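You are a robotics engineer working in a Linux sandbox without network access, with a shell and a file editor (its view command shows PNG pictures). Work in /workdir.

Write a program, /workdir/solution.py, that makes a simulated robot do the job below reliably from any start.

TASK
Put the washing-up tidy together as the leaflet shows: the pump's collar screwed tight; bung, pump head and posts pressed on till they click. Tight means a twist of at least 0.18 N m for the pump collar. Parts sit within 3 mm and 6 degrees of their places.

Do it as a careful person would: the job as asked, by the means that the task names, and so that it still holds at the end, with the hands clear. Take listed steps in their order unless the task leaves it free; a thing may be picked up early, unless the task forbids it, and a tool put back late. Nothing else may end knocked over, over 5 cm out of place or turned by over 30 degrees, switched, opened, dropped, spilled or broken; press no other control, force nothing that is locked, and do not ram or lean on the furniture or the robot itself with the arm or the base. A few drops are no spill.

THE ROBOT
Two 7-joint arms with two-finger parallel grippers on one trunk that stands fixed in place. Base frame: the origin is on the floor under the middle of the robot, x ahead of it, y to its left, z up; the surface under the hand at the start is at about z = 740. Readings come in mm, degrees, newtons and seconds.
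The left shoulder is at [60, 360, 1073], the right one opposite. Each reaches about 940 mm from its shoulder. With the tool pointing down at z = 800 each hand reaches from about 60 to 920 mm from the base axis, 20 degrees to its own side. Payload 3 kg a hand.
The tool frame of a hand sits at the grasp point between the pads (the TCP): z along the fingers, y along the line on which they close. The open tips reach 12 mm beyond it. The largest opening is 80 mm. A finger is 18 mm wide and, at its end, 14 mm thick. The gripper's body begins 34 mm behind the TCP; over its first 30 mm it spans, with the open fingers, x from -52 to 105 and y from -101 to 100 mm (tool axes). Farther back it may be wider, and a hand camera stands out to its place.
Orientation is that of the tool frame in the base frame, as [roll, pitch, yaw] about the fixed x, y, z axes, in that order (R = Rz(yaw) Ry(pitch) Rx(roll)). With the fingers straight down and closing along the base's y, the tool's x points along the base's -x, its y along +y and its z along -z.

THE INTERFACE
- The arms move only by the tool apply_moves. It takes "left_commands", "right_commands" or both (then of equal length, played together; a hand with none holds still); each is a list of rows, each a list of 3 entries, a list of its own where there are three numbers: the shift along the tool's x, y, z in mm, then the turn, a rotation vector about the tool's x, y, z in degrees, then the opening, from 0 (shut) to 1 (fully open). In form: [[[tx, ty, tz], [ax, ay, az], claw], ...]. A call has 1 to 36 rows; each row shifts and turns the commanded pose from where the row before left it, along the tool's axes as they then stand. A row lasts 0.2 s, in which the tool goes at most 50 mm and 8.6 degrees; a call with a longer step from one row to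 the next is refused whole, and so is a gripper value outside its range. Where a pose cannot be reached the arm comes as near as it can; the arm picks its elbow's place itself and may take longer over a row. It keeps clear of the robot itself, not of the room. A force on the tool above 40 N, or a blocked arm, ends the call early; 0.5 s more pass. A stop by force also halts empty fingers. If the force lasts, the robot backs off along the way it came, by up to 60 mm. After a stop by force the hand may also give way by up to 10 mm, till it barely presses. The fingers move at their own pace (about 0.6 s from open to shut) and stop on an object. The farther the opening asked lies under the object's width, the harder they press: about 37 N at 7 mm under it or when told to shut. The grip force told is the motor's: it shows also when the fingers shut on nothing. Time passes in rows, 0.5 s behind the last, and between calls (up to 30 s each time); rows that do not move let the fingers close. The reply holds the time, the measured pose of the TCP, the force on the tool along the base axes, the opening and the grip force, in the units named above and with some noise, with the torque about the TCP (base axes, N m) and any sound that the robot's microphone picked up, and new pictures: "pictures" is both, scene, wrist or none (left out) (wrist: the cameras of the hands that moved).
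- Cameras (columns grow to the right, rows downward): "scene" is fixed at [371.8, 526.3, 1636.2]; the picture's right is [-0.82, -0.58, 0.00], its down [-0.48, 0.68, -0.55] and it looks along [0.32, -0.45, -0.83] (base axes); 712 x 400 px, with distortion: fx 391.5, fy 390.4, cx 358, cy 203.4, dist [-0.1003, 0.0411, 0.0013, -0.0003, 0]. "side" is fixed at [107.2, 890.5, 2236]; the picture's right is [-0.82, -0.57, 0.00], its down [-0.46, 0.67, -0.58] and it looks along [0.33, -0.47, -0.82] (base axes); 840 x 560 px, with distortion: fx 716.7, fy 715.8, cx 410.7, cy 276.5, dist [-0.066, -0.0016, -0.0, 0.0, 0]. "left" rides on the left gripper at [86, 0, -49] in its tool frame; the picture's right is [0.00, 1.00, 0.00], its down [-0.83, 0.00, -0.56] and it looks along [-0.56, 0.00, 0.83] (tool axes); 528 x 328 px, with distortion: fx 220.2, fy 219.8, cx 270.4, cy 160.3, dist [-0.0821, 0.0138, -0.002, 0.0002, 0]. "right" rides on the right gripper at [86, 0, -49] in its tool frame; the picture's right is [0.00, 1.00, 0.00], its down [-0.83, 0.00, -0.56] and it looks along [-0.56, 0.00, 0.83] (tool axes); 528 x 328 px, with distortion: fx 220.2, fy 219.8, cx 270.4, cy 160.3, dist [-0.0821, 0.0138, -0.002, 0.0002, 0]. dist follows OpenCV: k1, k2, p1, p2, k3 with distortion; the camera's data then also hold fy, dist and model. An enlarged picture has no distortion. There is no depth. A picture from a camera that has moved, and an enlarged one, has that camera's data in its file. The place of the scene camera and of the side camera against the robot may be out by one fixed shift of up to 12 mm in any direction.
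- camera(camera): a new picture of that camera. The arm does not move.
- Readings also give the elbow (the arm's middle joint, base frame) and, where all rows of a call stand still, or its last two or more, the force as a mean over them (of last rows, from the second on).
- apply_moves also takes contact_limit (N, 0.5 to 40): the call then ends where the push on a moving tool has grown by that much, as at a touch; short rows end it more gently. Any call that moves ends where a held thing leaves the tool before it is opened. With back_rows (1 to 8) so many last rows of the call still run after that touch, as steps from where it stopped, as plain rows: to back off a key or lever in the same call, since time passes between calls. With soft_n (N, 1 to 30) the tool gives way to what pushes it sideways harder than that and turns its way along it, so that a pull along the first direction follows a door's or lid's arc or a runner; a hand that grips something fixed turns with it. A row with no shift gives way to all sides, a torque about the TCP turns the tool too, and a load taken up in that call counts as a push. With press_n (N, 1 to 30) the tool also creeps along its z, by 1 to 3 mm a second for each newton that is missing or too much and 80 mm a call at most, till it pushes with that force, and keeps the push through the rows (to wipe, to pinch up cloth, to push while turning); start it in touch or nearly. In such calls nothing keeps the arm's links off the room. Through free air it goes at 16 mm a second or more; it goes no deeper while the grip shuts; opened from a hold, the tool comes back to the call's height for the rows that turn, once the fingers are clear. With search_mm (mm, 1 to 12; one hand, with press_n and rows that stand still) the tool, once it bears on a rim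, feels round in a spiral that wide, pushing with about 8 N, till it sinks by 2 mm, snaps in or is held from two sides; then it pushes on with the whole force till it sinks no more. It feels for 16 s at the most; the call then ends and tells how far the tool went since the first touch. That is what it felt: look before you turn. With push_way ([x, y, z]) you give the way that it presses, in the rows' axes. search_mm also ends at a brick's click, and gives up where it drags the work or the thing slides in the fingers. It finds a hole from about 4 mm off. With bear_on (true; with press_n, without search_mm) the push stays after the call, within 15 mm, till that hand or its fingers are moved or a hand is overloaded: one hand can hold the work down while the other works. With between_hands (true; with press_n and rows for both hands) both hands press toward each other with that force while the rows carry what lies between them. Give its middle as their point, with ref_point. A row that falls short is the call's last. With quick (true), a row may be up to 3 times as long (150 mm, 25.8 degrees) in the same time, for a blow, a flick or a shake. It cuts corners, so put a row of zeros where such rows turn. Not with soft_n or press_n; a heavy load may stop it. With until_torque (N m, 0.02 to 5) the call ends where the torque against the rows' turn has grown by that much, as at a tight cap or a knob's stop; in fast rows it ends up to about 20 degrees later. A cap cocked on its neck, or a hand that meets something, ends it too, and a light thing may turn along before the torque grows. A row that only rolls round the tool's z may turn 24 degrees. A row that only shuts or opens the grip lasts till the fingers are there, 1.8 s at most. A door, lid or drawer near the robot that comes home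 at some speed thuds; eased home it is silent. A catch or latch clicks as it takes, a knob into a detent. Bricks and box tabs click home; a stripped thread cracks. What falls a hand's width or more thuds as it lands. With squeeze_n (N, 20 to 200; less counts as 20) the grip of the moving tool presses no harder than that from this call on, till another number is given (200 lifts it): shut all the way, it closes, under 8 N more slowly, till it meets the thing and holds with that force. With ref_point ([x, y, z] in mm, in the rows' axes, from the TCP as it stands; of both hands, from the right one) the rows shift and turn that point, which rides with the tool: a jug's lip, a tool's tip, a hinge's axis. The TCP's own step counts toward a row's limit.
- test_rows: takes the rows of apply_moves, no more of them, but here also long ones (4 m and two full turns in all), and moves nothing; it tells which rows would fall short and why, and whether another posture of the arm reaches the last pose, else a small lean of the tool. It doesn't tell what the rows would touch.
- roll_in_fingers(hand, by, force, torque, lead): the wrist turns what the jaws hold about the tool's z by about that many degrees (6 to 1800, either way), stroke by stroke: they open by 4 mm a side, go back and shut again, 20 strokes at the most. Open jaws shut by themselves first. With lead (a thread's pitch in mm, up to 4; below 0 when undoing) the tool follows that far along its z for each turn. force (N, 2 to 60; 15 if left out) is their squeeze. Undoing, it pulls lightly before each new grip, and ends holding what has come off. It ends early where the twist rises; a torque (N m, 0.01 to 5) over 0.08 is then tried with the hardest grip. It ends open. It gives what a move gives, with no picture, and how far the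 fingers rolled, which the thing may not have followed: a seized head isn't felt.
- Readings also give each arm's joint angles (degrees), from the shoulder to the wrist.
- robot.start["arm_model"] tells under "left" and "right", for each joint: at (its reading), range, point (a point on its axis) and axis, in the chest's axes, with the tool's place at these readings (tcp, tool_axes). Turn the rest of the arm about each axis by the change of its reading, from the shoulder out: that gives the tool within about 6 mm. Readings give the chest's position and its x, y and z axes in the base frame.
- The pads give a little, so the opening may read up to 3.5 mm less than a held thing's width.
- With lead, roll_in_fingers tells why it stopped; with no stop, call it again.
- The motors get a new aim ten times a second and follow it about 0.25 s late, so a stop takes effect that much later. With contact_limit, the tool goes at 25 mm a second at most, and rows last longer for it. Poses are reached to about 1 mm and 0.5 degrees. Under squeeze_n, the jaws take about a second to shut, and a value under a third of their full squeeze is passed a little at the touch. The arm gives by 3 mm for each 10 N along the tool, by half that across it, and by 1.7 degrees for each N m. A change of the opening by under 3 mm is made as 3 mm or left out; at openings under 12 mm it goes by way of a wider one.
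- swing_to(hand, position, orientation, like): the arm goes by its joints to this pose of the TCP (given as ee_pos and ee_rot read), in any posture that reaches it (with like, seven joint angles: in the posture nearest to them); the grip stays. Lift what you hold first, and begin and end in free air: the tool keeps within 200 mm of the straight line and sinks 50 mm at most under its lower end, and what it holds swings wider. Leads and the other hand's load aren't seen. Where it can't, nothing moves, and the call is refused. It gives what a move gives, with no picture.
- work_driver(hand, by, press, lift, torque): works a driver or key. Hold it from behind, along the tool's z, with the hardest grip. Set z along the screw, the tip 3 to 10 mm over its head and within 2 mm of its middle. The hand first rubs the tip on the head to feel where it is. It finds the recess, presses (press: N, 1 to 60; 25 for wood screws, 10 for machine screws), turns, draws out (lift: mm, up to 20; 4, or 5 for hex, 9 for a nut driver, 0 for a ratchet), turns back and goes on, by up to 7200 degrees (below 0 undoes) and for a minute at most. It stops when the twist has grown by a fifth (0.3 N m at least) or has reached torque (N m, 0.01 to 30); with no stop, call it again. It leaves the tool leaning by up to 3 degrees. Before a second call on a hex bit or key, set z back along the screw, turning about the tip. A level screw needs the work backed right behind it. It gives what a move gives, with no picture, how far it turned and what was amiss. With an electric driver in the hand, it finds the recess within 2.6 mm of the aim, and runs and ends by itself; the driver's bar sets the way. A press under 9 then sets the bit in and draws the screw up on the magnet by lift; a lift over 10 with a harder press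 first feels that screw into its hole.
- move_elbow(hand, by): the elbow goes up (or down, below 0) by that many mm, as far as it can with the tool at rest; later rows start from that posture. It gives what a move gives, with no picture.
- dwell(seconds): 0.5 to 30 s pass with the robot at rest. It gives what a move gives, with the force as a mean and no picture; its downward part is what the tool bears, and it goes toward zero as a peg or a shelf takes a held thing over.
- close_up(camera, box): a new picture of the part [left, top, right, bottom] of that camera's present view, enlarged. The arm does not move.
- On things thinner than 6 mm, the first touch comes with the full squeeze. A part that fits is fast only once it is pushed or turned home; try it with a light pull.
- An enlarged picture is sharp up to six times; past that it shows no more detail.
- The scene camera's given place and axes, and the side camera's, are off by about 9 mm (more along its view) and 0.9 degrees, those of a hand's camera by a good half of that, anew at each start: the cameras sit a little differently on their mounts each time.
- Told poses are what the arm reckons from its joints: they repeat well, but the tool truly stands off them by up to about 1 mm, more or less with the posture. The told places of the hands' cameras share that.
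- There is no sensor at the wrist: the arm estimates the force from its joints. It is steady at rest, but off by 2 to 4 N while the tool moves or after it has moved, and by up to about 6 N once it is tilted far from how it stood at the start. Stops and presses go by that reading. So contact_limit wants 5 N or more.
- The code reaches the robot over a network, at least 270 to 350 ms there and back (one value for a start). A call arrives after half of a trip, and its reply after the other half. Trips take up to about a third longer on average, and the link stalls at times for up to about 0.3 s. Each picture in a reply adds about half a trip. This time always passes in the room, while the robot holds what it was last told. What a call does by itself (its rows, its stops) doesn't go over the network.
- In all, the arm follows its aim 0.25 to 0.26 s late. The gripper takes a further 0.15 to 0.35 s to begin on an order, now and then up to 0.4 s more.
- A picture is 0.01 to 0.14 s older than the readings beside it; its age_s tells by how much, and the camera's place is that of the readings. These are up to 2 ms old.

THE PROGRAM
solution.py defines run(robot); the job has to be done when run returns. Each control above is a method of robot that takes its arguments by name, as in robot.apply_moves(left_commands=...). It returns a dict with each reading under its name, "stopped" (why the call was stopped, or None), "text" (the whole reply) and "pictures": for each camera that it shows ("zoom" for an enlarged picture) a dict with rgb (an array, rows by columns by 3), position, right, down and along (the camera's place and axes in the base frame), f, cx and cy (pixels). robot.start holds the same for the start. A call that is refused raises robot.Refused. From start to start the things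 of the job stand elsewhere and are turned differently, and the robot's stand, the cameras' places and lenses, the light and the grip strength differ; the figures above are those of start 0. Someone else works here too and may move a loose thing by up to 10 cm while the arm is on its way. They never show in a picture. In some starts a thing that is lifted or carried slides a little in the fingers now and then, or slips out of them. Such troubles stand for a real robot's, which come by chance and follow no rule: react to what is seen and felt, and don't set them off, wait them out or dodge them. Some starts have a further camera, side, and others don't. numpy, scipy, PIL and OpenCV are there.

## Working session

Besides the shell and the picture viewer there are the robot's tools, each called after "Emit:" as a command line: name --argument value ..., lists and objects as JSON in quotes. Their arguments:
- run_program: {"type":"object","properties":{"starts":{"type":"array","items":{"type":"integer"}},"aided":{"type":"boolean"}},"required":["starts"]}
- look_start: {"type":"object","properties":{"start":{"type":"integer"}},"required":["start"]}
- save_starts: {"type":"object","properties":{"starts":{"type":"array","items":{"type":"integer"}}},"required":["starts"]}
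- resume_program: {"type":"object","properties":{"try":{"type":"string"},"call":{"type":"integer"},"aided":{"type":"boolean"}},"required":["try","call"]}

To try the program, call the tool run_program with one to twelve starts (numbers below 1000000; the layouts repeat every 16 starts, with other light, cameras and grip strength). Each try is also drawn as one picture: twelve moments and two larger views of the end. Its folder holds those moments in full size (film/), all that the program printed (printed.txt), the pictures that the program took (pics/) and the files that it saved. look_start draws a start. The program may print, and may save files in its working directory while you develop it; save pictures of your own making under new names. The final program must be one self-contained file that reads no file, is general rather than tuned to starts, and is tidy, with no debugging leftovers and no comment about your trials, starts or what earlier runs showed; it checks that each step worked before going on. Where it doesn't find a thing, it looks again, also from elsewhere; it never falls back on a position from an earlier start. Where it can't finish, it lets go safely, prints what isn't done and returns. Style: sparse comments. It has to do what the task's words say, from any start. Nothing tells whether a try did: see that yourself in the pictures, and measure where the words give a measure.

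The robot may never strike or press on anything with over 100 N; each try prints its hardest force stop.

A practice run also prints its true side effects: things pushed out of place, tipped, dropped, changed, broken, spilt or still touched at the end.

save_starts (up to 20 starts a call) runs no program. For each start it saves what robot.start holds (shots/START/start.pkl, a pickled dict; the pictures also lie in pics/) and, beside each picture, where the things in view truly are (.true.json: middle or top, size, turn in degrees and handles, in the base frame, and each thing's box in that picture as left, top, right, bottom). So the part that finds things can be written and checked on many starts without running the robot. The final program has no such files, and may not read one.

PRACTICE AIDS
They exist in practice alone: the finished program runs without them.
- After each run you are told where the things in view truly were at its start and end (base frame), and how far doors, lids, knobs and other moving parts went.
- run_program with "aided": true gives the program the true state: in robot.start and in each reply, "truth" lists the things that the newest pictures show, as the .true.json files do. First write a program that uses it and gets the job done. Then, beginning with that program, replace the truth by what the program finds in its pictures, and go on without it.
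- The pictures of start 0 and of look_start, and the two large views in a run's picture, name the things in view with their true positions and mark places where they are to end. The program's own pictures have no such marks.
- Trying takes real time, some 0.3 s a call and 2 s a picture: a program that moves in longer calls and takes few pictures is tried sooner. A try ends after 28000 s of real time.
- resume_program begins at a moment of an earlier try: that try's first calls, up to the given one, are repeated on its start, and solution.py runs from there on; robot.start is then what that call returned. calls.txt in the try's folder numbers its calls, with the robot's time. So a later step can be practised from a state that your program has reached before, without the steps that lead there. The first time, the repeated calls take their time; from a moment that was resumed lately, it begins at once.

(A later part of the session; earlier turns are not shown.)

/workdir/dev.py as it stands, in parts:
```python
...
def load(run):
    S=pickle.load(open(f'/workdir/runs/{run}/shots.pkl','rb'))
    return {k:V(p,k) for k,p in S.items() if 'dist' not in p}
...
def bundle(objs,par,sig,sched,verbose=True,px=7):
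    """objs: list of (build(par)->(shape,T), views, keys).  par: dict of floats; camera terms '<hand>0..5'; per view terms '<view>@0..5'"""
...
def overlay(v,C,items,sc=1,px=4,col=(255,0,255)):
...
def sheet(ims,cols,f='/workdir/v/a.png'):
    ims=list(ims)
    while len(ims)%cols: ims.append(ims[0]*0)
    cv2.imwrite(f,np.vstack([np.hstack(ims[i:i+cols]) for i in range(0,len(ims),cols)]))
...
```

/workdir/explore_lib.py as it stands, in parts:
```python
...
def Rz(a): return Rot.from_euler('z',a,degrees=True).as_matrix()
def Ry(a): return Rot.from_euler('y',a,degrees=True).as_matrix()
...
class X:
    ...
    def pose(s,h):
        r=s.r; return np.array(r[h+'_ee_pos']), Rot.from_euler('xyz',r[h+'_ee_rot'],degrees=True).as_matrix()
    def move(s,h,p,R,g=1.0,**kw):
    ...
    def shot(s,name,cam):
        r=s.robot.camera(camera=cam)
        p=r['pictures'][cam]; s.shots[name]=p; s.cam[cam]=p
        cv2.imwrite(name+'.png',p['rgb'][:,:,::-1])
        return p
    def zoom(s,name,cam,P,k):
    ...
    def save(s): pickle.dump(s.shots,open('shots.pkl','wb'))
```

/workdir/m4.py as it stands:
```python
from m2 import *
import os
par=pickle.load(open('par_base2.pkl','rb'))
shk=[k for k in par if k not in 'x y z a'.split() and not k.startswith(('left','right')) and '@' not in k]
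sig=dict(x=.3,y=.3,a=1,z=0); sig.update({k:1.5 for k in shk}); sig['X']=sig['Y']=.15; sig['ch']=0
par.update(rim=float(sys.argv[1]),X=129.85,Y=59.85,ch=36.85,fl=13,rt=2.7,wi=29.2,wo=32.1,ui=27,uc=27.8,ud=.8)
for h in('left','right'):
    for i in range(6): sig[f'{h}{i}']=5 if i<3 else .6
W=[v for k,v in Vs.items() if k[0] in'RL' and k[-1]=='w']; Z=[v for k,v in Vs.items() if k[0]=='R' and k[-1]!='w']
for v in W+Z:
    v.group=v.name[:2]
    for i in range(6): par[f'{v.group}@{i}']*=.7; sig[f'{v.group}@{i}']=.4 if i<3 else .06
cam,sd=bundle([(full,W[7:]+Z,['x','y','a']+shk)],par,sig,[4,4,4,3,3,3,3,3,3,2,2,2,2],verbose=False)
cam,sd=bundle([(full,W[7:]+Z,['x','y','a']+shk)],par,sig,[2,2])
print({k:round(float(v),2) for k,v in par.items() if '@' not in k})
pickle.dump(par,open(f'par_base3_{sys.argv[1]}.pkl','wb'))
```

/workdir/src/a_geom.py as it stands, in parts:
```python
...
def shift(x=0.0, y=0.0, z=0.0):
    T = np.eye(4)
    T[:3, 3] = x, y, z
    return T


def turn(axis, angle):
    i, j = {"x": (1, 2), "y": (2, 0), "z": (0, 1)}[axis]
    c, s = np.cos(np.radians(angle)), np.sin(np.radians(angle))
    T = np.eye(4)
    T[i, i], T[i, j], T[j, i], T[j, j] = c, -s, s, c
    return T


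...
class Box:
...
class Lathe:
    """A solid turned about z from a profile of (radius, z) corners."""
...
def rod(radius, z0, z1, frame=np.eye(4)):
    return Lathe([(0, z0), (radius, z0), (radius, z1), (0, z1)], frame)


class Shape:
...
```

```bash
cd /workdir; sed -i "s/sig\['X'\]=sig\['Y'\]=.15; sig\['ch'\]=0/sig['ch']=0/; s/X=129.85,Y=59.85/X=131.5,Y=60.1/; s/ui=27,uc=27.8,ud=.8/ui=27.5,uc=27.7,ud=.2,ur=30.5,pc=5.4/" m4.py; export OMP_NUM_THREADS=1 OPENBLAS_NUM_THREADS=1; python3 m4.py 18.6 > o1 & python3 m4.py 19.3 > o2; wait; cat o1 o2; python3 m5.py | cut -c1-150 | tail -14
```

```text
2 [0.35 0.76] 0.118
2 [0.36 0.76] 0.066
{'x': 596.05, 'y': -48.26, 'z': 0.0, 'a': -3.18, 'rim': 17.9, 'left0': -2.56, 'left1': -2.83, 'left2': -1.62, 'left3': -0.37, 'left4': 0.17, 'left5': -0.06, 'right0': -1.37, 'right1': 4.37, 'right2': -6.2, 'right3': -0.15, 'right4': 0.29, 'right5': -0.08, 'fl': 12.54, 'rt': 2.68, 'X': 132.62, 'Y': 60.61, 'z0': -0.35, 'wx': -90.35, 'wy': -12.43, 'wi': 29.72, 'wo': 32.35, 'wh': 34.78, 'cx': 25.76, 'cy': -12.44, 'ci': 2.72, 'co': 5.56, 'c0': 25.96, 'c1': 32.58, 'c2': 35.37, 'ch': 36.85, 'pr': 9.12, 'ph': 26.49, 'pc': 5.55, 'pi': 4.31, 'pd': 1.2, 'px': 108.02, 'py': 43.14, 'dr': 9.06, 'dh': 20.23, 'dc': 5.62, 'di': 4.37, 'dd': 1.56, 'dx': 0.02, 'dy': -12.41, 'ur': 30.86, 'uh': 23.36, 'uc': 27.35, 'ui': 27.38, 'ud': 0.19, 'ux': 90.59, 'uy': -12.46}
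2 [0.32 0.77] 0.236
2 [0.31 0.77] 0.094
{'x': 596.12, 'y': -48.28, 'z': 0.0, 'a': -3.13, 'rim': 17.95, 'left0': -2.66, 'left1': -2.81, 'left2': -1.66, 'left3': -0.37, 'left4': 0.2, 'left5': -0.11, 'right0': -1.62, 'right1': 4.35, 'right2': -6.24, 'right3': -0.14, 'right4': 0.36, 'right5': -0.12, 'fl': 12.59, 'rt': 2.69, 'X': 132.64, 'Y': 60.62, 'z0': -0.29, 'wx': -90.36, 'wy': -12.41, 'wi': 29.72, 'wo': 32.35, 'wh': 34.82, 'cx': 25.77, 'cy': -12.41, 'ci': 2.72, 'co': 5.57, 'c0': 25.97, 'c1': 32.62, 'c2': 35.38, 'ch': 36.85, 'pr': 9.12, 'ph': 26.54, 'pc': 5.53, 'pi': 4.31, 'pd': 1.21, 'px': 108.02, 'py': 43.16, 'dr': 9.07, 'dh': 20.27, 'dc': 5.62, 'di': 4.37, 'dd': 1.65, 'dx': 0.02, 'dy': -12.4, 'ur': 30.87, 'uh': 23.35, 'uc': 27.35, 'ui': 27.38, 'ud': 0.18, 'ux': 90.62, 'uy': -12.43}
right
  R02 tan -0.98 [(-8.15, 13), (-6.8, -24), (-3.75, -14), (-2.6, -7), (-1.2, 74), (0.1, -31), (1.7, 54), (2.9, -10)]
  R12 tan -0.64 [(-9.9, 11), (-5.9, -10), (-4.65, -49), (-0.95, 81), (-0.05, -23), (1.25, -10), (1.95, 38), (2.65, -8)]
  R22 tan -0.46 [(-10.45, 8), (-6.5, -9), (-4.1, 7), (-3.4, -51), (-2.7, 8), (-0.6, 87), (0.2, -23), (1.6, -20), (2.25, 46), (2.85, -11)]
  R32 tan -0.71 [(-9.4, 11), (-5.8, 7), (-5.0, -66), (-4.15, 10), (-1.85, -8), (-0.8, 117), (0.05, -60), (0.75, 9), (1.25, -10), (2.0, 44), (2.75, -7)
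  R42 tan -0.25 [(-12.75, 8), (-11.3, 12), (-7.95, -8), (-2.55, 10), (-1.95, -78), (-1.35, 8), (-1.0, -9), (-0.25, 136), (0.4, -58), (1.0, 9), (1.35, 
  R62 tan -0.47 [(-6.35, -10), (-3.4, -18), (-0.65, 57), (0.2, -10), (2.05, 8)]
left
  R20 tan -0.51 [(-4.8, -17), (-3.75, -65), (-3.0, 11), (-1.5, -8), (-0.55, 93), (0.4, -10), (1.45, -22), (2.1, 75), (2.75, -14)]
  R30 tan -0.29 [(-13.8, 7), (-5.45, 18), (-5.3, 18), (-4.25, -7), (-2.4, -81), (-1.65, 11), (-1.1, -13), (-0.15, 115), (0.7, -14), (1.2, 18), (1.75, 
  R40 tan -0.82 [(-5.75, -32), (-0.9, 42), (0.25, -9), (1.75, 22), (3.25, 41), (4.3, -13), (6.0, 24)]
  R41 tan -0.82 [(-5.8, -31), (-0.95, 44), (1.75, 22), (3.2, 44), (4.3, -12), (5.95, 30), (6.9, -7)]
  R50 tan -0.66 [(-4.75, -76), (-3.75, 12), (-1.9, -8), (-0.75, 107), (0.25, -19), (1.05, -13), (1.9, 56), (2.8, -10)]
  R60 tan -0.47 [(-4.5, -17), (-3.4, -100), (-2.7, 15), (-1.4, -7), (-0.35, 97), (0.45, -13), (1.05, 11), (1.6, -52), (2.2, 97), (2.8, -16)]
```

```bash
cd /workdir; cat > m6.py <<'E'
from dev import *
Vs=load('004_start8')
pb=pickle.load(open('par_base3_19.3.pkl','rb'))
par={k:v for k,v in pb.items() if k.startswith(('left','right'))}; par['left2']+=1.2; par['right2']+=1.2
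sig={k:(.7 if k[-1] in'012' else .08) for k in par}
objs=[]
def add(name,fn,P,yaw,init,views,free_yaw=False):
    ks=[]
    for k,v in dict(x=P[0],y=P[1],z=P[2],a=yaw,**init).items():
        par[name+'.'+k]=v; sig[name+'.'+k]={'z':0,'a':2 if free_yaw else 0,'x':.5,'y':.5}.get(k,1.); ks.append(name+'.'+k)
    def build(p):
        q={k.split('.')[1]:p[k] for k in ks}
        return fn(q),shift(q['x'],q['y'],q['z'])@turn('z',q['a'])
    objs.append((build,[Vs[v] for v in views],ks))
def bung(q): return Shape(Lathe([(0,q['z1']),(q['r1'],q['z1']),(q['r1'],q['z2']),(q['r2'],q['z2']),(q['r2'],q['z3']),(q['r3'],q['h']),(0,q['h'])]))
def collar(q): return Shape(Lathe([(q['ri'],0),(q['r'],0),(q['r'],q['z1']),(q['r1'],q['h']),(q['ri'],q['h']),(q['ri'],q['z2'])]))
def head(q):
    return Shape(Lathe([(0,0),(q['r0'],0),(q['r0'],q['z0']),(q['r'],q['z0']),(q['r'],q['z1']),(q['r1'],q['h']),(0,q['h'])]),
      rod(q['rs'],10,q['l1'],shift(0,0,q['zs'])@turn('x',90)),rod(q['rs'],1,q['l2'],shift(0,-q['l1'],q['zs'])@turn('x',90+q['b']*10)))
def tube(q): return Shape(Lathe([(0,q['z0']),(q['r0'],q['z0']),(q['r0'],q['z1']),(q['r1'],q['z1']),(q['r1'],q['z2']),(q['r2'],q['z3']),(q['r3'],q['z3']),(q['r3'],q['z4']),(q['r4'],q['h']),(0,q['h'])]),rod(q['rs'],-4,q['z0']))
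def post(q): return Shape(Lathe([(0,q['z0']),(q['r'],q['z0']),(q['r'],q['z1']),(q['r1'],q['z1']),(q['r1'],q['z2']),(q['r2'],q['h']),(0,q['h'])]))
def cup(q): return Shape(Lathe([(0,0),(q['r'],0),(q['r'],q['h']),(q['ri'],q['h']),(q['ri'],3),(0,3)]))
def flask(q):
    w=q['w']
    return Shape(Box((-w,w),(-w,w),(0,q['z1']),radius=q['rr']),Lathe([(q['r'],q['z1']),(q['r'],q['h']),(q['ri'],q['h']),(q['ri'],q['z1'])]),
      *[Box((-q['lw'],q['lw']),(w,w+.15),(q['l0'],q['l1']),frame=turn('z',a)) for a in(0,90,180,270)])
def div(q): return Shape(Box((-q['t'],q['t']),(-q['w'],q['w']),(q['z1'],q['h']),radius=q['rr']),Box((-q['tb'],q['tb']),(-q['wb'],q['wb']),(0,q['z1']+1)))
t=lambda n:[f'T{i}{n}' for i in range(3)]
add('bung',bung,(608,235,746),0,dict(z1=6,r1=9,z2=9,r2=7,z3=24.5,r3=5.5,h=26),t('bung'))
add('collar',collar,(616,344,745),0,dict(ri=7.7,r=18,z1=16.8,r1=16.8,h=18,z2=15.5),t('collar'))
add('head',head,(644-.9,227+13,745),4,dict(r0=9,z0=14,r=13,z1=26,r1=11,h=28,rs=3.3,l1=29,zs=21,l2=10,b=3.5),t('head'),True)
add('tube',tube,(713,250,749),0,dict(z0=82,r0=13.5,z1=85,r1=7,z2=104,r2=6,z3=105,r3=4,z4=119,r4=3,h=120,rs=11.5),t('tube'))
add('flask',flask,(854,213,740),6,dict(w=28,z1=82,rr=4,r=12.5,h=96,ri=9,lw=20,l0=24,l1=58),t('flask'),True)
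add('post',post,(722,-409,746),0,dict(z0=14,r=6.5,z1=150,r1=4,z2=161.5,r2=2.5,h=163),['S0postT','S1postT','S0postB','S1postB'])
add('cup',cup,(697,-180,740),0,dict(r=26,h=78,ri=23),['S0cup','R0w','R1w','R2w','R3w'])
add('div',div,(603,-354,745),-82,dict(t=6,w=31,z1=52,h=64,rr=4,tb=2,wb=31),['S0div0','S1div0'],True)
for o in objs:
    for v in o[1]:
        v.group=v.name[:2]
        for i in range(6): par[f'{v.group}@{i}']=0; sig[f'{v.group}@{i}']=.4 if i<3 else .06
cam,sd=bundle(objs,par,sig,[10,10,8,8,6,6,5,5,4,4,3,3,3,2,2,2],verbose=False)
ims=[]
for b,vs,ks in objs:
    print(ks[0].split('.')[0],{k.split('.')[1]:round(float(par[k]),2) for k in ks})
    ims+=[overlay(v,cam(v,par),[b(par)],1,px=5) for v in vs[:2]]
print({k:round(float(v),2) for k,v in par.items() if '.' not in k and '@' not in k})
sheet(ims,4)
E
time python3 m6.py
```

```text
bung {'x': 607.16, 'y': 234.8, 'z': 746.0, 'a': 0.0, 'z1': 7.03, 'r1': 9.09, 'z2': 9.95, 'r2': 7.18, 'z3': 24.81, 'r3': 6.09, 'h': 26.23}
collar {'x': 615.42, 'y': 344.54, 'z': 745.0, 'a': 0.0, 'ri': 7.82, 'r': 17.55, 'z1': 16.98, 'r1': 17.36, 'h': 18.29, 'z2': 15.49}
head {'x': 642.63, 'y': 239.21, 'z': 745.0, 'a': 4.22, 'r0': 8.9, 'z0': 15.77, 'r': 12.81, 'z1': 26.29, 'r1': 11.44, 'h': 28.48, 'rs': 3.51, 'l1': 28.81, 'zs': 22.29, 'l2': 10.31, 'b': 3.47}
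tube {'x': 713.54, 'y': 250.05, 'z': 749.0, 'a': 0.0, 'z0': 83.35, 'r0': 13.71, 'z1': 83.37, 'r1': 7.61, 'z2': 103.84, 'r2': 5.71, 'z3': 105.3, 'r3': 4.07, 'z4': 118.55, 'r4': 2.4, 'h': 119.59, 'rs': 12.64}
flask {'x': 854.82, 'y': 212.93, 'z': 740.0, 'a': 5.97, 'w': 28.12, 'z1': 82.93, 'rr': 4.61, 'r': 13.27, 'h': 94.94, 'ri': 9.39, 'lw': 18.79, 'l0': 24.05, 'l1': 57.27}
post {'x': 722.26, 'y': -408.88, 'z': 746.0, 'a': 0.0, 'z0': 13.57, 'r': 6.58, 'z1': 150.26, 'r1': 4.08, 'z2': 161.59, 'r2': 2.94, 'h': 162.9}
cup {'x': 696.81, 'y': -180.17, 'z': 740.0, 'a': 0.0, 'r': 24.93, 'h': 79.49, 'ri': 24.03}
div {'x': 603.1, 'y': -354.6, 'z': 745.0, 'a': -82.11, 't': 4.74, 'w': 30.91, 'z1': 51.88, 'h': 64.15, 'rr': 3.87, 'tb': 0.84, 'wb': 31.25}
{'left0': -2.36, 'left1': -3.17, 'left2': 1.71, 'left3': -0.39, 'left4': 0.19, 'left5': -0.1, 'right0': -1.65, 'right1': 4.61, 'right2': -3.84, 'right3': -0.18, 'right4': 0.32, 'right5': -0.13}
real	0m5.256s
user	0m9.654s
sys	0m0.188s
```

View /workdir/v/a.png

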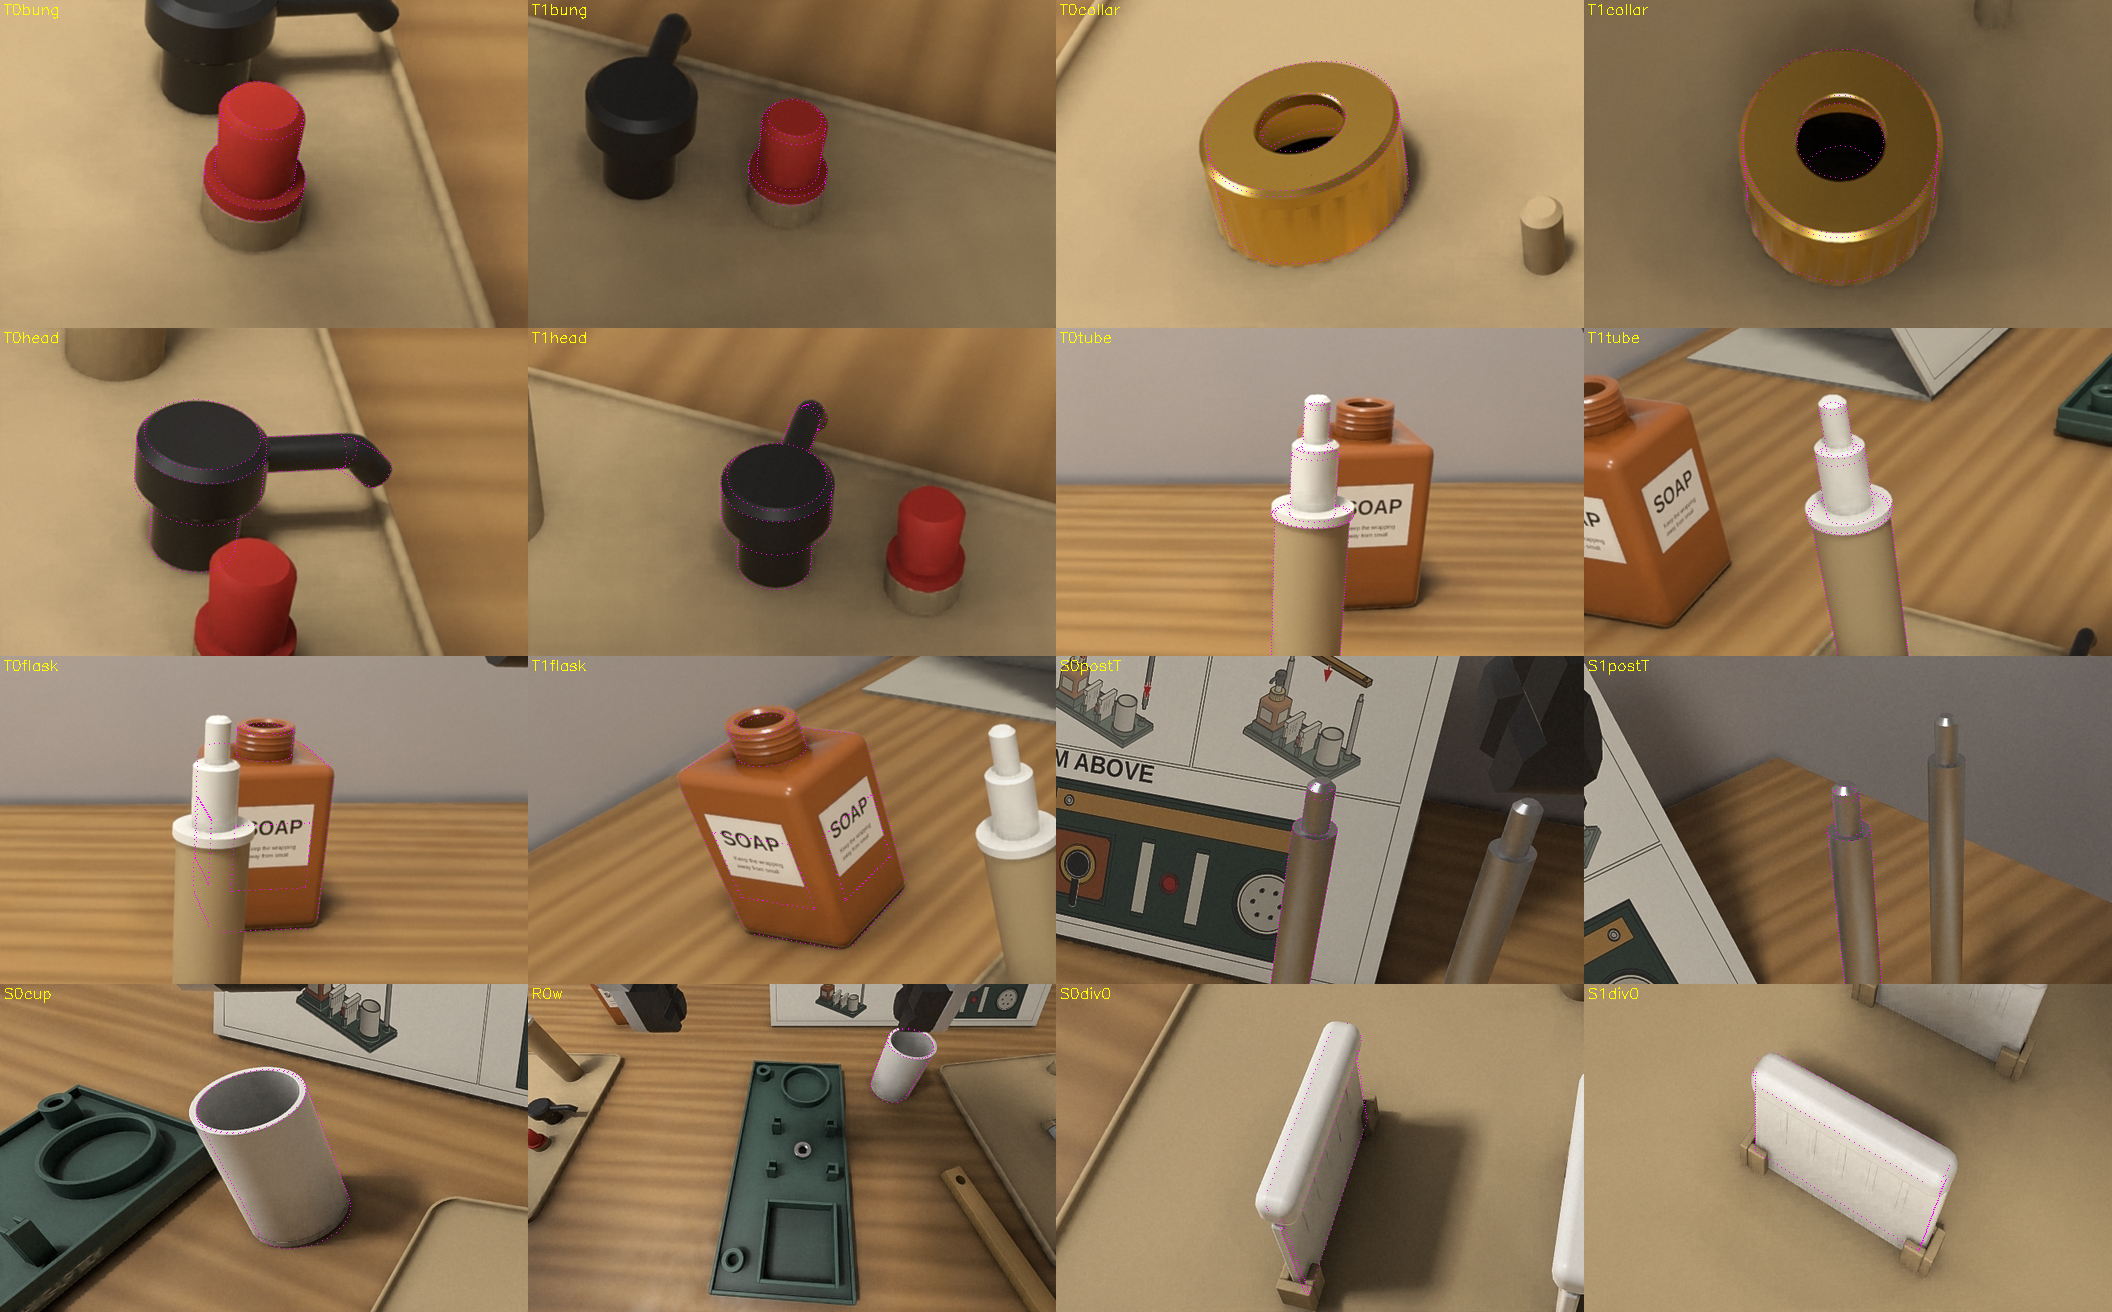

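```bash
cd /workdir; cat explore_lib.py > solution.py; cat >> solution.py <<'E'
def run(robot):
    x=X(robot)
    x.move('left',[500,200,900.],D)
    def rows(rs,**kw):
        r=robot.apply_moves(left_commands=rs,pictures='none',**kw); x.r=r
        print(rs[0],len(rs),kw,r['clock'],r['left_ee_pos'],r['left_ee_rot'],r['left_force'],r['left_wrist_torque'],r['stopped'])
    def dw(t=.5):
        r=robot.dwell(seconds=t); print('  dwell',r['clock'],r['left_ee_pos'],r['left_ee_rot'],r['left_force'])
    Z=[[0,0,0],[0,0,0],1]
    dw();dw()
    for i in range(3): rows([Z])
    dw()
    for i in range(5): rows([[[0,.3,0],[0,0,0],1]])
    for i in range(3): rows([[[0,-1,0],[0,0,0],1]]); dw()
    for i in range(3): rows([[[0,0,10],[0,0,0],1]]*3);dw();rows([[[0,0,-10],[0,0,0],1]]*3);dw()
    r=robot.close_up(camera='left',box=[0,0,528,328]); print(list(r),r['text'],{k:v for k,v in r['pictures']['zoom'].items() if k!='rgb'})
    r=robot.camera(camera='left'); print(list(r))
    print(robot.test_rows(left_commands=[[[-500,0,0],[0,0,0],1]]))
    print(robot.test_rows(left_commands=[[[-100,0,0],[0,0,0],1]]))
    x.move('left',[450,200,780.],D,g=0)
    rows([[[0,0,4],[0,0,0],0]]*12,contact_limit=5); print(x.r['text']); dw()
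    rows([[[0,0,0],[0,0,0],0]]*8,press_n=10); print(x.r['text']); dw()
    rows([[[0,0,0],[0,0,0],0]]*8,press_n=25); dw()
    rows([[[0,0,-10],[0,0,0],0]]*3); dw()
    rows([[[0,0,0],[0,0,0],0]]*8,press_n=10,search_mm=4); print(x.r['text']); dw()
    rows([[[0,0,-40],[0,0,0],0]]*5); dw()
    # how near may the hands come
    x.move('left',[500,15,1000.],Rz(-90)@Ry(-45)@D,g=.2)
    for d in(-150,-80,-40,-20,-5):
        x.move('right',[500,d,1000.],Rz(90)@Ry(-45)@D,g=.4)
    print(x.r['text'])
    x.zoom('h','scene',[500,0,1000],3)
E
```

```text
(no output)
```

Emit:
run_program --starts '[0]'

```text
start 0: the program ran to its end; ended at 81 s after 54 calls; force stops 1, the hardest at 40 N; side effects: none; picture: runs/005_start0/film.png
truly, at the start (base frame, mm): tidy base middle [735.0, 61.0, 758.0], turned -176.0 degrees; square soap flask middle [853.0, 253.0, 788.0], turned -67.0 degrees; pump tube middle [827.0, 386.0, 809.0], turned -100.0 degrees; sponge divider middle [730.0, -200.0, 777.0], turned -98.0 degrees; sponge divider middle [718.0, -279.0, 777.0], turned -98.0 degrees; brush holder middle [821.0, -193.0, 784.0], turned -98.0 degrees; bamboo bar middle [725.0, -43.0, 746.0], turned 2.0 degrees; pump collar middle [731.0, 508.0, 754.0], turned 165.0 degrees; pump head middle [708.0, 452.0, 759.0], turned -100.0 degrees; drain bung middle [772.0, 405.0, 754.0], turned -176.0 degrees; rail post middle [828.0, -285.0, 827.0], turned -98.0 degrees; rail post middle [820.0, -340.0, 827.0], turned -98.0 degrees; rail insert middle [739.0, -242.0, 749.0], turned -98.0 degrees
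truly, at the end (base frame, mm): tidy base middle [735.0, 61.0, 758.0], turned -176.0 degrees; square soap flask middle [853.0, 253.0, 788.0], turned -67.0 degrees; pump tube middle [827.0, 386.0, 809.0], turned -100.0 degrees; sponge divider middle [730.0, -200.0, 777.0], turned -98.0 degrees; sponge divider middle [718.0, -279.0, 777.0], turned -98.0 degrees; brush holder middle [821.0, -193.0, 784.0], turned -98.0 degrees; bamboo bar middle [725.0, -43.0, 746.0], turned 2.0 degrees; pump collar middle [731.0, 508.0, 754.0], turned 165.0 degrees; pump head middle [708.0, 452.0, 759.0], turned -100.0 degrees; drain bung middle [772.0, 405.0, 754.0], turned -176.0 degrees; rail post middle [828.0, -285.0, 827.0], turned -98.0 degrees; rail post middle [820.0, -340.0, 827.0], turned -98.0 degrees; rail insert middle [739.0, -242.0, 749.0], turned -98.0 degrees

right_ee_pos: [609.7, -274.7, 1016.5]
right_ee_rot: [180.0, 0.0, -180.0]
right_force: [0.3, 1.4, 0.5]
right_mean force: [0.15, 1.52, 0.7]
right_wrist_torque: [-0.21, 0.15, 0.11]
right_grip_width: 80.0
right_gripper_force: 0.1
right_joint angles: [5.4, 4.8, 3.5, 121.0, -0.4, 54.2, 9.1]
right_elbow: [168.1, -345.0, 1381.1]
left joints allow a turn about the tool's z of: [280.0, -140.0]
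the left tool went since the first touch: [2.8, 2.6, 0.0]
chest position: [0.2, 0.1, 1073.1]
chest axes: [[1.0, 0.0, 0.0], [0.0, 1.0, 0.0], [0.0, 0.0, 1.0]]
stops so far: 1, the hardest at 40 N
stopped in row 8 (left hand): the force on the tool passed its limit at 40 N (the readings are from after the stop); the commanded pose is now the measured one
  dwell 64.8 [452.8, 202.6, 752.4] [-180.0, 0.0, 179.9] [-2.4, -1.4, 2.8]
[[0, 0, -40], [0, 0, 0], 0] 5 {} 66.7 [452.5, 202.5, 952.5] [-180.0, 0.1, 179.9] [0.0, 0.3, -0.9] [-0.11, 0.01, -0.14] None
  dwell 68.1 [452.6, 202.4, 952.5] [-180.0, 0.0, 180.0] [0.2, 0.4, -0.6]
left -> [ 500.   15. 1000.] err [ 0.8  0.1 -0.3] [ 0. -0. -0.] None [30.3, 2.2, 1.4, 133.3, 69.0, 40.1, -112.2]
right -> [ 500. -150. 1000.] err [ 0.3  0.4 -0.2] [ 0.  -0.1 -0.1] None [14.8, -5.9, -0.2, 141.9, 62.0, 50.7, -119.7]
right -> [ 500.  -80. 1000.] err [-0.5 -0.1 -0.1] [-0.1  0.  -0.1] None [19.3, -2.6, 4.7, 138.5, 66.3, 44.9, -115.8]
right -> [ 500.  -40. 1000.] err [ 0.3 -0.3  0.5] [-0.   0.1  0.4] None [21.6, 0.2, 7.2, 135.4, 67.7, 42.2, -113.6]
right -> [ 500.  -20. 1000.] err [-0.6 -0.4 -0.3] [ 0.   0.1 -0.1] None [22.8, 1.6, 8.5, 134.0, 68.8, 40.1, -112.3]
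right -> [ 500.   -5. 1000.] err [ 1.4 -3.6  1.6] [-0.1  0.  -0.2] None [23.4, 2.5, 9.1, 132.7, 68.6, 39.2, -111.1]
clock: 80.7
left_ee_pos: [501.8, 18.7, 999.4]
left_ee_rot: [-180.0, 44.9, 90.1]
left_force: [0.3, 6.0, -2.5]
left_wrist_torque: [-0.02, 0.04, -0.32]
left_grip_width: 16.0
left_gripper_force: 0.5
left_joint angles: [30.1, 2.0, 1.2, 133.5, 68.7, 40.2, -112.3]
left_elbow: [140.1, 312.1, 1386.1]
right_ee_pos: [501.4, -8.6, 1001.6]
right_ee_rot: [180.0, 44.9, -90.2]
right_force: [-0.4, -9.0, -1.3]
right_wrist_torque: [-0.02, 0.05, 0.19]
right_grip_width: 32.5
right_gripper_force: 0.2
right_joint angles: [23.4, 2.5, 9.1, 132.7, 68.6, 39.2, -111.1]
right_elbow: [141.8, -310.1, 1385.2]
right joints allow a turn about the tool's z of: [230.0, -90.0]
chest position: [0.2, 0.1, 1073.1]
chest axes: [[1.0, 0.0, 0.0], [0.0, 1.0, 0.0001], [0.0, -0.0001, 1.0]]
stops so far: 1, the hardest at 40 N
```

```bash
cd /workdir; grep -v "^right_\|^chest\|elbow" runs/005_start0/printed.txt
```

```text
left -> [500. 200. 900.] err [-0.3 -0.8  0.2] [ 0.   0.1 -0. ] None [7.3, 3.5, 12.6, 143.4, -1.4, 33.2, 21.1]
  dwell 3.3 [499.9, 199.4, 900.4] [180.0, 0.0, 180.0] [-0.9, -1.5, 0.2]
  dwell 4.7 [499.9, 199.4, 900.4] [180.0, 0.0, 180.0] [-0.9, -1.4, 0.3]
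[[0, 0, 0], [0, 0, 0], 1] 1 {} 5.8 [499.9, 199.4, 900.4] [180.0, 0.0, 180.0] [-1.0, -1.3, 0.2] [0.06, 0.0, -0.11] None
[[0, 0, 0], [0, 0, 0], 1] 1 {} 6.8 [499.9, 199.4, 900.4] [180.0, 0.0, 180.0] [-0.8, -1.3, 0.3] [0.07, 0.03, -0.1] None
[[0, 0, 0], [0, 0, 0], 1] 1 {} 7.9 [499.9, 199.4, 900.4] [180.0, 0.0, 180.0] [-1.0, -1.3, 0.3] [0.07, 0.02, -0.11] None
  dwell 9.3 [499.9, 199.4, 900.4] [180.0, 0.0, 180.0] [-1.0, -1.3, 0.2]
[[0, 0.3, 0], [0, 0, 0], 1] 1 {} 10.4 [499.8, 199.4, 900.4] [180.0, 0.0, 180.0] [-1.0, -1.3, 0.2] [0.07, 0.01, -0.12] None
[[0, 0.3, 0], [0, 0, 0], 1] 1 {} 11.5 [500.0, 201.0, 900.2] [180.0, 0.0, 180.0] [-0.3, -1.3, 0.0] [0.08, 0.01, -0.11] None
[[0, 0.3, 0], [0, 0, 0], 1] 1 {} 12.6 [500.0, 200.9, 900.3] [180.0, 0.0, 180.0] [-0.3, -1.5, 0.0] [0.11, 0.0, -0.1] None
[[0, 0.3, 0], [0, 0, 0], 1] 1 {} 13.6 [500.0, 200.9, 900.3] [180.0, 0.0, 180.0] [-0.4, -1.5, 0.0] [0.09, 0.0, -0.1] None
[[0, 0.3, 0], [0, 0, 0], 1] 1 {} 14.7 [500.0, 200.9, 900.3] [180.0, 0.0, 180.0] [-0.3, -1.3, 0.0] [0.09, 0.01, -0.1] None
[[0, -1, 0], [0, 0, 0], 1] 1 {} 15.8 [500.0, 200.9, 900.3] [180.0, 0.0, 180.0] [-0.3, -1.4, 0.0] [0.09, -0.01, -0.11] None
  dwell 17.1 [500.0, 200.9, 900.3] [180.0, 0.0, 180.0] [-0.4, -1.4, 0.0]
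[[0, -1, 0], [0, 0, 0], 1] 1 {} 18.2 [499.7, 199.3, 900.1] [180.0, 0.0, 180.0] [0.1, -0.7, 1.5] [0.04, 0.07, -0.16] None
  dwell 19.6 [499.7, 199.4, 900.1] [180.0, 0.0, 180.0] [0.0, -0.7, 1.6]
[[0, -1, 0], [0, 0, 0], 1] 1 {} 20.6 [500.2, 198.4, 900.0] [180.0, 0.0, 180.0] [-0.2, -0.1, 1.1] [-0.04, 0.07, -0.16] None
  dwell 22.0 [500.2, 198.5, 900.0] [180.0, 0.0, 180.0] [-0.3, 0.0, 1.2]
[[0, 0, 10], [0, 0, 0], 1] 3 {} 23.5 [499.9, 198.1, 870.1] [180.0, 0.0, 180.0] [1.4, 0.3, 0.8] [-0.13, 0.13, 0.09] None
  dwell 24.8 [499.9, 198.2, 870.2] [180.0, 0.0, 180.0] [1.4, 0.3, 0.6]
[[0, 0, -10], [0, 0, 0], 1] 3 {} 26.3 [499.5, 198.1, 899.9] [180.0, 0.0, 180.0] [-0.8, -1.0, -0.7] [0.09, -0.07, -0.01] None
  dwell 27.7 [499.5, 198.1, 899.8] [180.0, 0.0, 180.0] [-0.9, -1.0, -0.7]
[[0, 0, 10], [0, 0, 0], 1] 3 {} 29.2 [499.9, 197.8, 870.4] [180.0, 0.0, 180.0] [1.1, -0.7, 2.2] [0.06, 0.02, -0.12] None
  dwell 30.6 [499.9, 197.9, 870.3] [180.0, 0.0, 180.0] [1.1, -0.8, 2.0]
[[0, 0, -10], [0, 0, 0], 1] 3 {} 32.0 [499.5, 197.8, 900.5] [180.0, 0.0, 180.0] [-0.2, -0.7, -1.5] [0.17, -0.05, -0.05] None
  dwell 33.4 [499.7, 198.3, 900.1] [180.0, 0.0, 180.0] [-0.4, -0.9, -1.6]
[[0, 0, 10], [0, 0, 0], 1] 3 {} 34.9 [499.8, 198.5, 870.0] [180.0, 0.0, 180.0] [0.3, -0.4, 1.1] [0.14, 0.02, -0.1] None
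  dwell 36.2 [499.8, 198.5, 870.1] [180.0, 0.0, 180.0] [0.4, -0.3, 1.1]
[[0, 0, -10], [0, 0, 0], 1] 3 {} 37.7 [499.5, 198.3, 899.8] [180.0, 0.0, 180.0] [0.0, -0.8, -0.6] [0.06, 0.07, -0.14] None
  dwell 39.1 [499.5, 198.2, 899.7] [180.0, 0.0, 180.0] [0.1, -0.8, -0.5]
['stopped', 'text', '0.88 times; it has an f, cx and cy of its own', 'pictures'] 0.88 times; it has an f, cx and cy of its own {'position': array([413.6, 198.1, 948.4]), 'right': array([-9.e-04,  1.e+00,  8.e-04]), 'down': array([8.270e-01, 3.000e-04, 5.623e-01]), 'along': array([ 0.5623,  0.0011, -0.827 ]), 'f': 192.9, 'cx': 270.9, 'cy': 158.5, 'age_s': 0.028}
['stopped', 'text', 'taken', 'pictures']
{'stopped': None, 'text': 'left hand would fall short: row 1 (row 1: the arm is stretched; short by 150.0 mm and 0.0 degrees; no clear posture reaches the last pose from here)', 'left hand would fall short': 'row 1 (row 1: the arm is stretched; short by 150.0 mm and 0.0 degrees; no clear posture reaches the last pose from here)', 'pictures': {}}
{'stopped': None, 'text': 'every row is in reach', 'every row is in reach': '', 'pictures': {}}
left -> [450. 200. 780.] err [-0.1  0.2  0. ] [-0.3 -0.   0.3] None [11.9, 18.5, 7.9, 150.3, -11.4, 11.5, 30.8]
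[[0, 0, 4], [0, 0, 0], 0] 12 {'contact_limit': 5} 45.2 [450.1, 199.8, 752.5] [-179.8, 0.0, -179.7] [-0.2, -0.6, 0.0] [0.01, 0.01, 0.04] stopped in row 9 (left hand): the force on the tool changed by as much as was asked; the commanded pose now lies on the row's line, as far along as the tool got
clock: 45.2
left_ee_pos: [450.1, 199.8, 752.5]
left_ee_rot: [-179.8, 0.0, -179.7]
left_force: [-0.2, -0.6, 0.0]
left_wrist_torque: [0.01, 0.01, 0.04]
left_grip_width: 0.0
left_gripper_force: 28.7
left_joint angles: [14.5, 23.8, 4.9, 148.7, -13.2, 7.6, 32.4]
left joints allow a turn about the tool's z of: [280.0, -140.0]
stopped in row 9 (left hand): the force on the tool changed by as much as was asked; the commanded pose now lies on the row's line, as far along as the tool got
  dwell 46.7 [450.2, 199.9, 752.4] [-179.7, 0.0, -179.8] [-0.4, -0.7, 0.1]
[[0, 0, 0], [0, 0, 0], 0] 8 {'press_n': 10} 49.2 [450.2, 199.8, 752.4] [-179.8, 0.0, -179.8] [-4.8, -1.1, 8.9] [0.07, 0.05, 0.07] None
clock: 49.2
left_ee_pos: [450.2, 199.8, 752.4]
left_ee_rot: [-179.8, 0.0, -179.8]
left_force: [-4.8, -1.1, 8.9]
left_mean force: [-4.98, -1.01, 9.49]
left_wrist_torque: [0.07, 0.05, 0.07]
left_grip_width: 0.0
left_gripper_force: 28.5
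left_joint angles: [14.7, 23.9, 4.7, 148.7, -13.3, 7.7, 32.4]
left joints allow a turn about the tool's z of: [280.0, -140.0]
  dwell 50.6 [450.2, 199.8, 752.4] [-179.8, 0.0, -179.8] [-4.9, -1.2, 8.6]
[[0, 0, 0], [0, 0, 0], 0] 8 {'press_n': 25} 53.1 [450.2, 199.8, 752.4] [-179.9, 0.0, -179.8] [-9.5, 1.0, 25.1] [0.11, 0.14, 0.07] None
  dwell 54.5 [450.2, 199.8, 752.4] [-179.9, 0.0, -179.8] [-9.4, 1.0, 25.1]
[[0, 0, -10], [0, 0, 0], 0] 3 {} 55.9 [450.2, 200.1, 773.7] [-179.7, 0.1, -179.7] [-0.2, -1.0, -1.7] [0.01, 0.02, -0.23] None
  dwell 57.3 [450.2, 200.1, 773.6] [-179.7, 0.0, -179.8] [-0.2, -1.0, -1.6]
[[0, 0, 0], [0, 0, 0], 0] 8 {'press_n': 10, 'search_mm': 4} 63.4 [453.1, 202.8, 752.4] [-180.0, 0.0, 180.0] [-2.5, -0.4, 4.2] [0.11, -0.08, -0.08] stopped in row 8 (left hand): the force on the tool passed its limit at 40 N (the readings are from after the stop); the commanded pose is now the measured one
clock: 63.4
left_ee_pos: [453.1, 202.8, 752.4]
left_ee_rot: [-180.0, 0.0, 180.0]
left_force: [-2.5, -0.4, 4.2]
left_mean force: [-1.08, -0.39, 6.92]
left_wrist_torque: [0.11, -0.08, -0.08]
left_grip_width: 0.0
left_gripper_force: 29.3
left_joint angles: [14.5, 23.9, 4.5, 148.4, -13.2, 8.0, 31.7]
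left joints allow a turn about the tool's z of: [280.0, -140.0]
the left tool went since the first touch: [2.8, 2.6, 0.0]
stops so far: 1, the hardest at 40 N
stopped in row 8 (left hand): the force on the tool passed its limit at 40 N (the readings are from after the stop); the commanded pose is now the measured one
  dwell 64.8 [452.8, 202.6, 752.4] [-180.0, 0.0, 179.9] [-2.4, -1.4, 2.8]
[[0, 0, -40], [0, 0, 0], 0] 5 {} 66.7 [452.5, 202.5, 952.5] [-180.0, 0.1, 179.9] [0.0, 0.3, -0.9] [-0.11, 0.01, -0.14] None
  dwell 68.1 [452.6, 202.4, 952.5] [-180.0, 0.0, 180.0] [0.2, 0.4, -0.6]
left -> [ 500.   15. 1000.] err [ 0.8  0.1 -0.3] [ 0. -0. -0.] None [30.3, 2.2, 1.4, 133.3, 69.0, 40.1, -112.2]
right -> [ 500. -150. 1000.] err [ 0.3  0.4 -0.2] [ 0.  -0.1 -0.1] None [14.8, -5.9, -0.2, 141.9, 62.0, 50.7, -119.7]
right -> [ 500.  -80. 1000.] err [-0.5 -0.1 -0.1] [-0.1  0.  -0.1] None [19.3, -2.6, 4.7, 138.5, 66.3, 44.9, -115.8]
right -> [ 500.  -40. 1000.] err [ 0.3 -0.3  0.5] [-0.   0.1  0.4] None [21.6, 0.2, 7.2, 135.4, 67.7, 42.2, -113.6]
right -> [ 500.  -20. 1000.] err [-0.6 -0.4 -0.3] [ 0.   0.1 -0.1] None [22.8, 1.6, 8.5, 134.0, 68.8, 40.1, -112.3]
right -> [ 500.   -5. 1000.] err [ 1.4 -3.6  1.6] [-0.1  0.  -0.2] None [23.4, 2.5, 9.1, 132.7, 68.6, 39.2, -111.1]
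clock: 80.7
left_ee_pos: [501.8, 18.7, 999.4]
left_ee_rot: [-180.0, 44.9, 90.1]
left_force: [0.3, 6.0, -2.5]
left_wrist_torque: [-0.02, 0.04, -0.32]
left_grip_width: 16.0
left_gripper_force: 0.5
left_joint angles: [30.1, 2.0, 1.2, 133.5, 68.7, 40.2, -112.3]
right joints allow a turn about the tool's z of: [230.0, -90.0]
stops so far: 1, the hardest at 40 N
```

```bash
cd /workdir; cat explore_lib.py > solution.py; cat >> solution.py <<'E'
def run(robot):
    x=X(robot); G={'left':1.,'right':1.}
    def mv(h,p,R=None,g=None,**kw):
        if g is not None: G[h]=g/80
        x.move(h,p,x.pose(h)[1] if R is None else R,G[h],**kw)
    def rep(h,tag):
        r=x.r; ex={k:v for k,v in r.items() if not k.startswith(('left_','right_','chest','left joints','right joints')) and k not in('text','pictures','clock','truth','stopped')}
        print('  ',tag,r[h+'_ee_pos'],r[h+'_ee_rot'],'F',r[h+'_force'],'T',r[h+'_wrist_torque'],'w',r[h+'_grip_width'],r[h+'_gripper_force'],r['stopped'],ex)
    def rows(h,rs,tag='',**kw):
        x.r=robot.apply_moves(**{h+'_commands':rs},pictures='none',**kw); rep(h,tag)
    def grip(h,w):
        G[h]=w/80; rows(h,[[[0,0,0],[0,0,0],G[h]]]*2,'grip')
    def down(h,d,lim=5,st=3):
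        R=x.pose(h)[1]; n=int(np.ceil(d/st))
        rows(h,[[list(R.T@[0,0,-d/n]),[0,0,0],G[h]]]*n,'down',contact_limit=lim)
    def press(h,f,n=6,**kw):
        R=x.pose(h)[1]
        rows(h,[[[0,0,0],[0,0,0],G[h]]]*n,f'press{f}',press_n=f,push_way=list(R.T@[0,0,-1]),**kw)
    def up(h,z):
        p,R=x.pose(h); mv(h,[p[0],p[1],z])
    def z(n,h,P,k):
        x.zoom(n,h,P,k); x.shots[n].update(hand=h,tool=x.pose(h),w=x.r[h+'_grip_width'],tools={a:x.pose(a) for a in G},ws={a:x.r[a+'_grip_width'] for a in G})
    def truth(names):
        r=robot.camera(camera='side'); print('   truth',[(t['name'],t['centre'],t['yaw'],t['tilt']) for t in r['truth'] if any(n in t['name'] for n in names)])
    if robot.start['left_ee_pos'][1]>200:
        B=np.array([735,61,0.]); R=Rz(4)
        c=B+Rz(-176)@[25.7,-12.3,0]
        mv('left',[c[0],c[1],900],R@D,80); mv('left',[c[0],c[1],772]); rep('left','at'); grip('left',0)
        up('left',790); x.r=robot.dwell(seconds=1); rep('left','weight'); truth(['base'])
        mv('left',[560,100,790]); mv('left',[520,30,790],Rz(-60)@D); truth(['base']); down('left',25); grip('left',80); up('left',950); truth(['base'])
        return
    B=np.array([596.1,-48.25,740]); RB=Rz(-3.15)
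    def at(u,v,w): return B+RB@[u,v,w]
    def show(name,h,R,depth,ks):
        o='right' if h=='left' else 'left'; s=1 if h=='left' else -1
        x.r=robot.dwell(seconds=1); rep(h,'held')
        mv(h,[450,s*60,1000.],R)
        mv(o,[450,-s*70,1010.],Rz(90*s)@Ry(-50)@D,80)
        x.shot('full'+h,h); x.shot('full'+o,o)
        for i,a in enumerate([0,-s*90]):
            if a: mv(h,[450,s*60,1000.],Rz(a)@R)
            for j,(d,k) in enumerate(zip(depth,ks)):
                z(f'{name}_o{i}{j}',o,[450,s*60,1000-d],k)
                if i==0: z(f'{name}_h{j}',h,[450,s*60,1000-d],k*.6)
        mv(o,[400,-s*350,1050.],D); mv(h,[450,s*60,1000.],R)
    def pick(h,p,R,w,zz=1000):
        mv(h,[p[0],p[1],zz],R,w); mv(h,[p[0],p[1],p[2]+30]); mv(h,p); grip(h,0); up(h,zz)
    def over(h,p,R):
        mv(h,[p[0],p[1],1000],R); mv(h,p+[0,0,20]); mv(h,p)
    L,Rr='left','right'
    mv(Rr,[400,-350,1050.],D)
    t=Ry(-15)
    pick(L,np.array([854.3,213,810]),Rz(6)@t@D,80); show('flask',L,Rz(6)@t@D,[20],[1.7])
    over(L,at(-90,-12.3,36+70+4),Rz(-3.15)@t@D); down(L,35); press(L,5); grip(L,75); up(L,1000); truth(['flask'])
    pick(L,np.array([607.5,235,769]),D,30); show('bung',L,D,[8],[6])
    over(L,at(0,-12.3,20.3+23+4),D); down(L,14)
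    for f in(5,10,15,20,25): press(L,f)
    grip(L,26); up(L,1000); truth(['bung'])
    pick(L,np.array([713.3,250,749+100]),D,40); show('tube',L,D,[0,45,85],[4,4,4])
    over(L,at(-90,-12.3,12.5+95+100+4),D); down(L,100,st=4); press(L,5); grip(L,40); up(L,1000); truth(['tube'])
    pick(L,np.array([615.6,344.3,759]),D,56); show('collar',L,D,[5],[5])
    over(L,at(-90,-12.3,12.5+95+37+14+4),D); down(L,60); press(L,5)
    for i in range(14):
        rows(L,[[[0,0,0],[0,0,10 ],0]]*12,'turn',press_n=5,until_torque=.25)
        if x.r['stopped']: break
        rows(L,[[[0,0,0],[0,0,0],.6]]*3+[[[0,0,0],[0,0,-20],.6]]*6+[[[0,0,0],[0,0,0],0]]*3,'back')
    x.r=robot.dwell(seconds=1); rep(L,'tight')
    grip(L,56); up(L,1000); truth(['collar','base','flask'])
    pick(L,np.array([643,239.6,769]),Rz(-86)@D,40); show('head',L,Rz(-86)@D,[10],[4])
    over(L,at(-90,-12.3,12.5+95+37+24+4),Rz(-93.15)@D); down(L,24)
    for f in(5,10,15,20,25): press(L,f)
    grip(L,44); up(L,1000); truth(['head'])
    mv(L,[400,350,1050.],D)
    R0=Rz(8)@D
    pick(Rr,np.array([603.1,-354.4,745+60]),R0,36); show('div',Rr,R0,[25],[2.7])
    over(Rr,at(25.7,-12.3,37+60+4),Rz(86.85)@Ry(0)@D+0) if 0 else None
    over(Rr,np.array([603.1,-354.4,745+60+16]),R0); down(Rr,20); grip(Rr,36); up(Rr,1000)
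    pick(Rr,np.array([696.9,-180.1,740+70]),D,76); show('cup',Rr,D,[30],[2.2])
    over(Rr,at(90,-12.3,23.3+70+4),D); down(Rr,20); press(Rr,5); grip(Rr,70); up(Rr,1000); truth(['brush'])
    pick(Rr,np.array([722.2,-408.9,746+138]),Rz(98)@D,36,1020); show('post',Rr,D,[-10,60,128],[4,4,4])
    over(Rr,at(107.6,43,26.5+138+4),D); down(Rr,24)
    for f in(5,10,15,20,25): press(Rr,f)
    grip(Rr,36); up(Rr,1000); truth(['post'])
    pick(Rr,np.array([466,-253,754.]),Rz(18)@D,40); show('bar',Rr,D,[7],[1.2])
    x.save()
E
```

```text
(no output)
```

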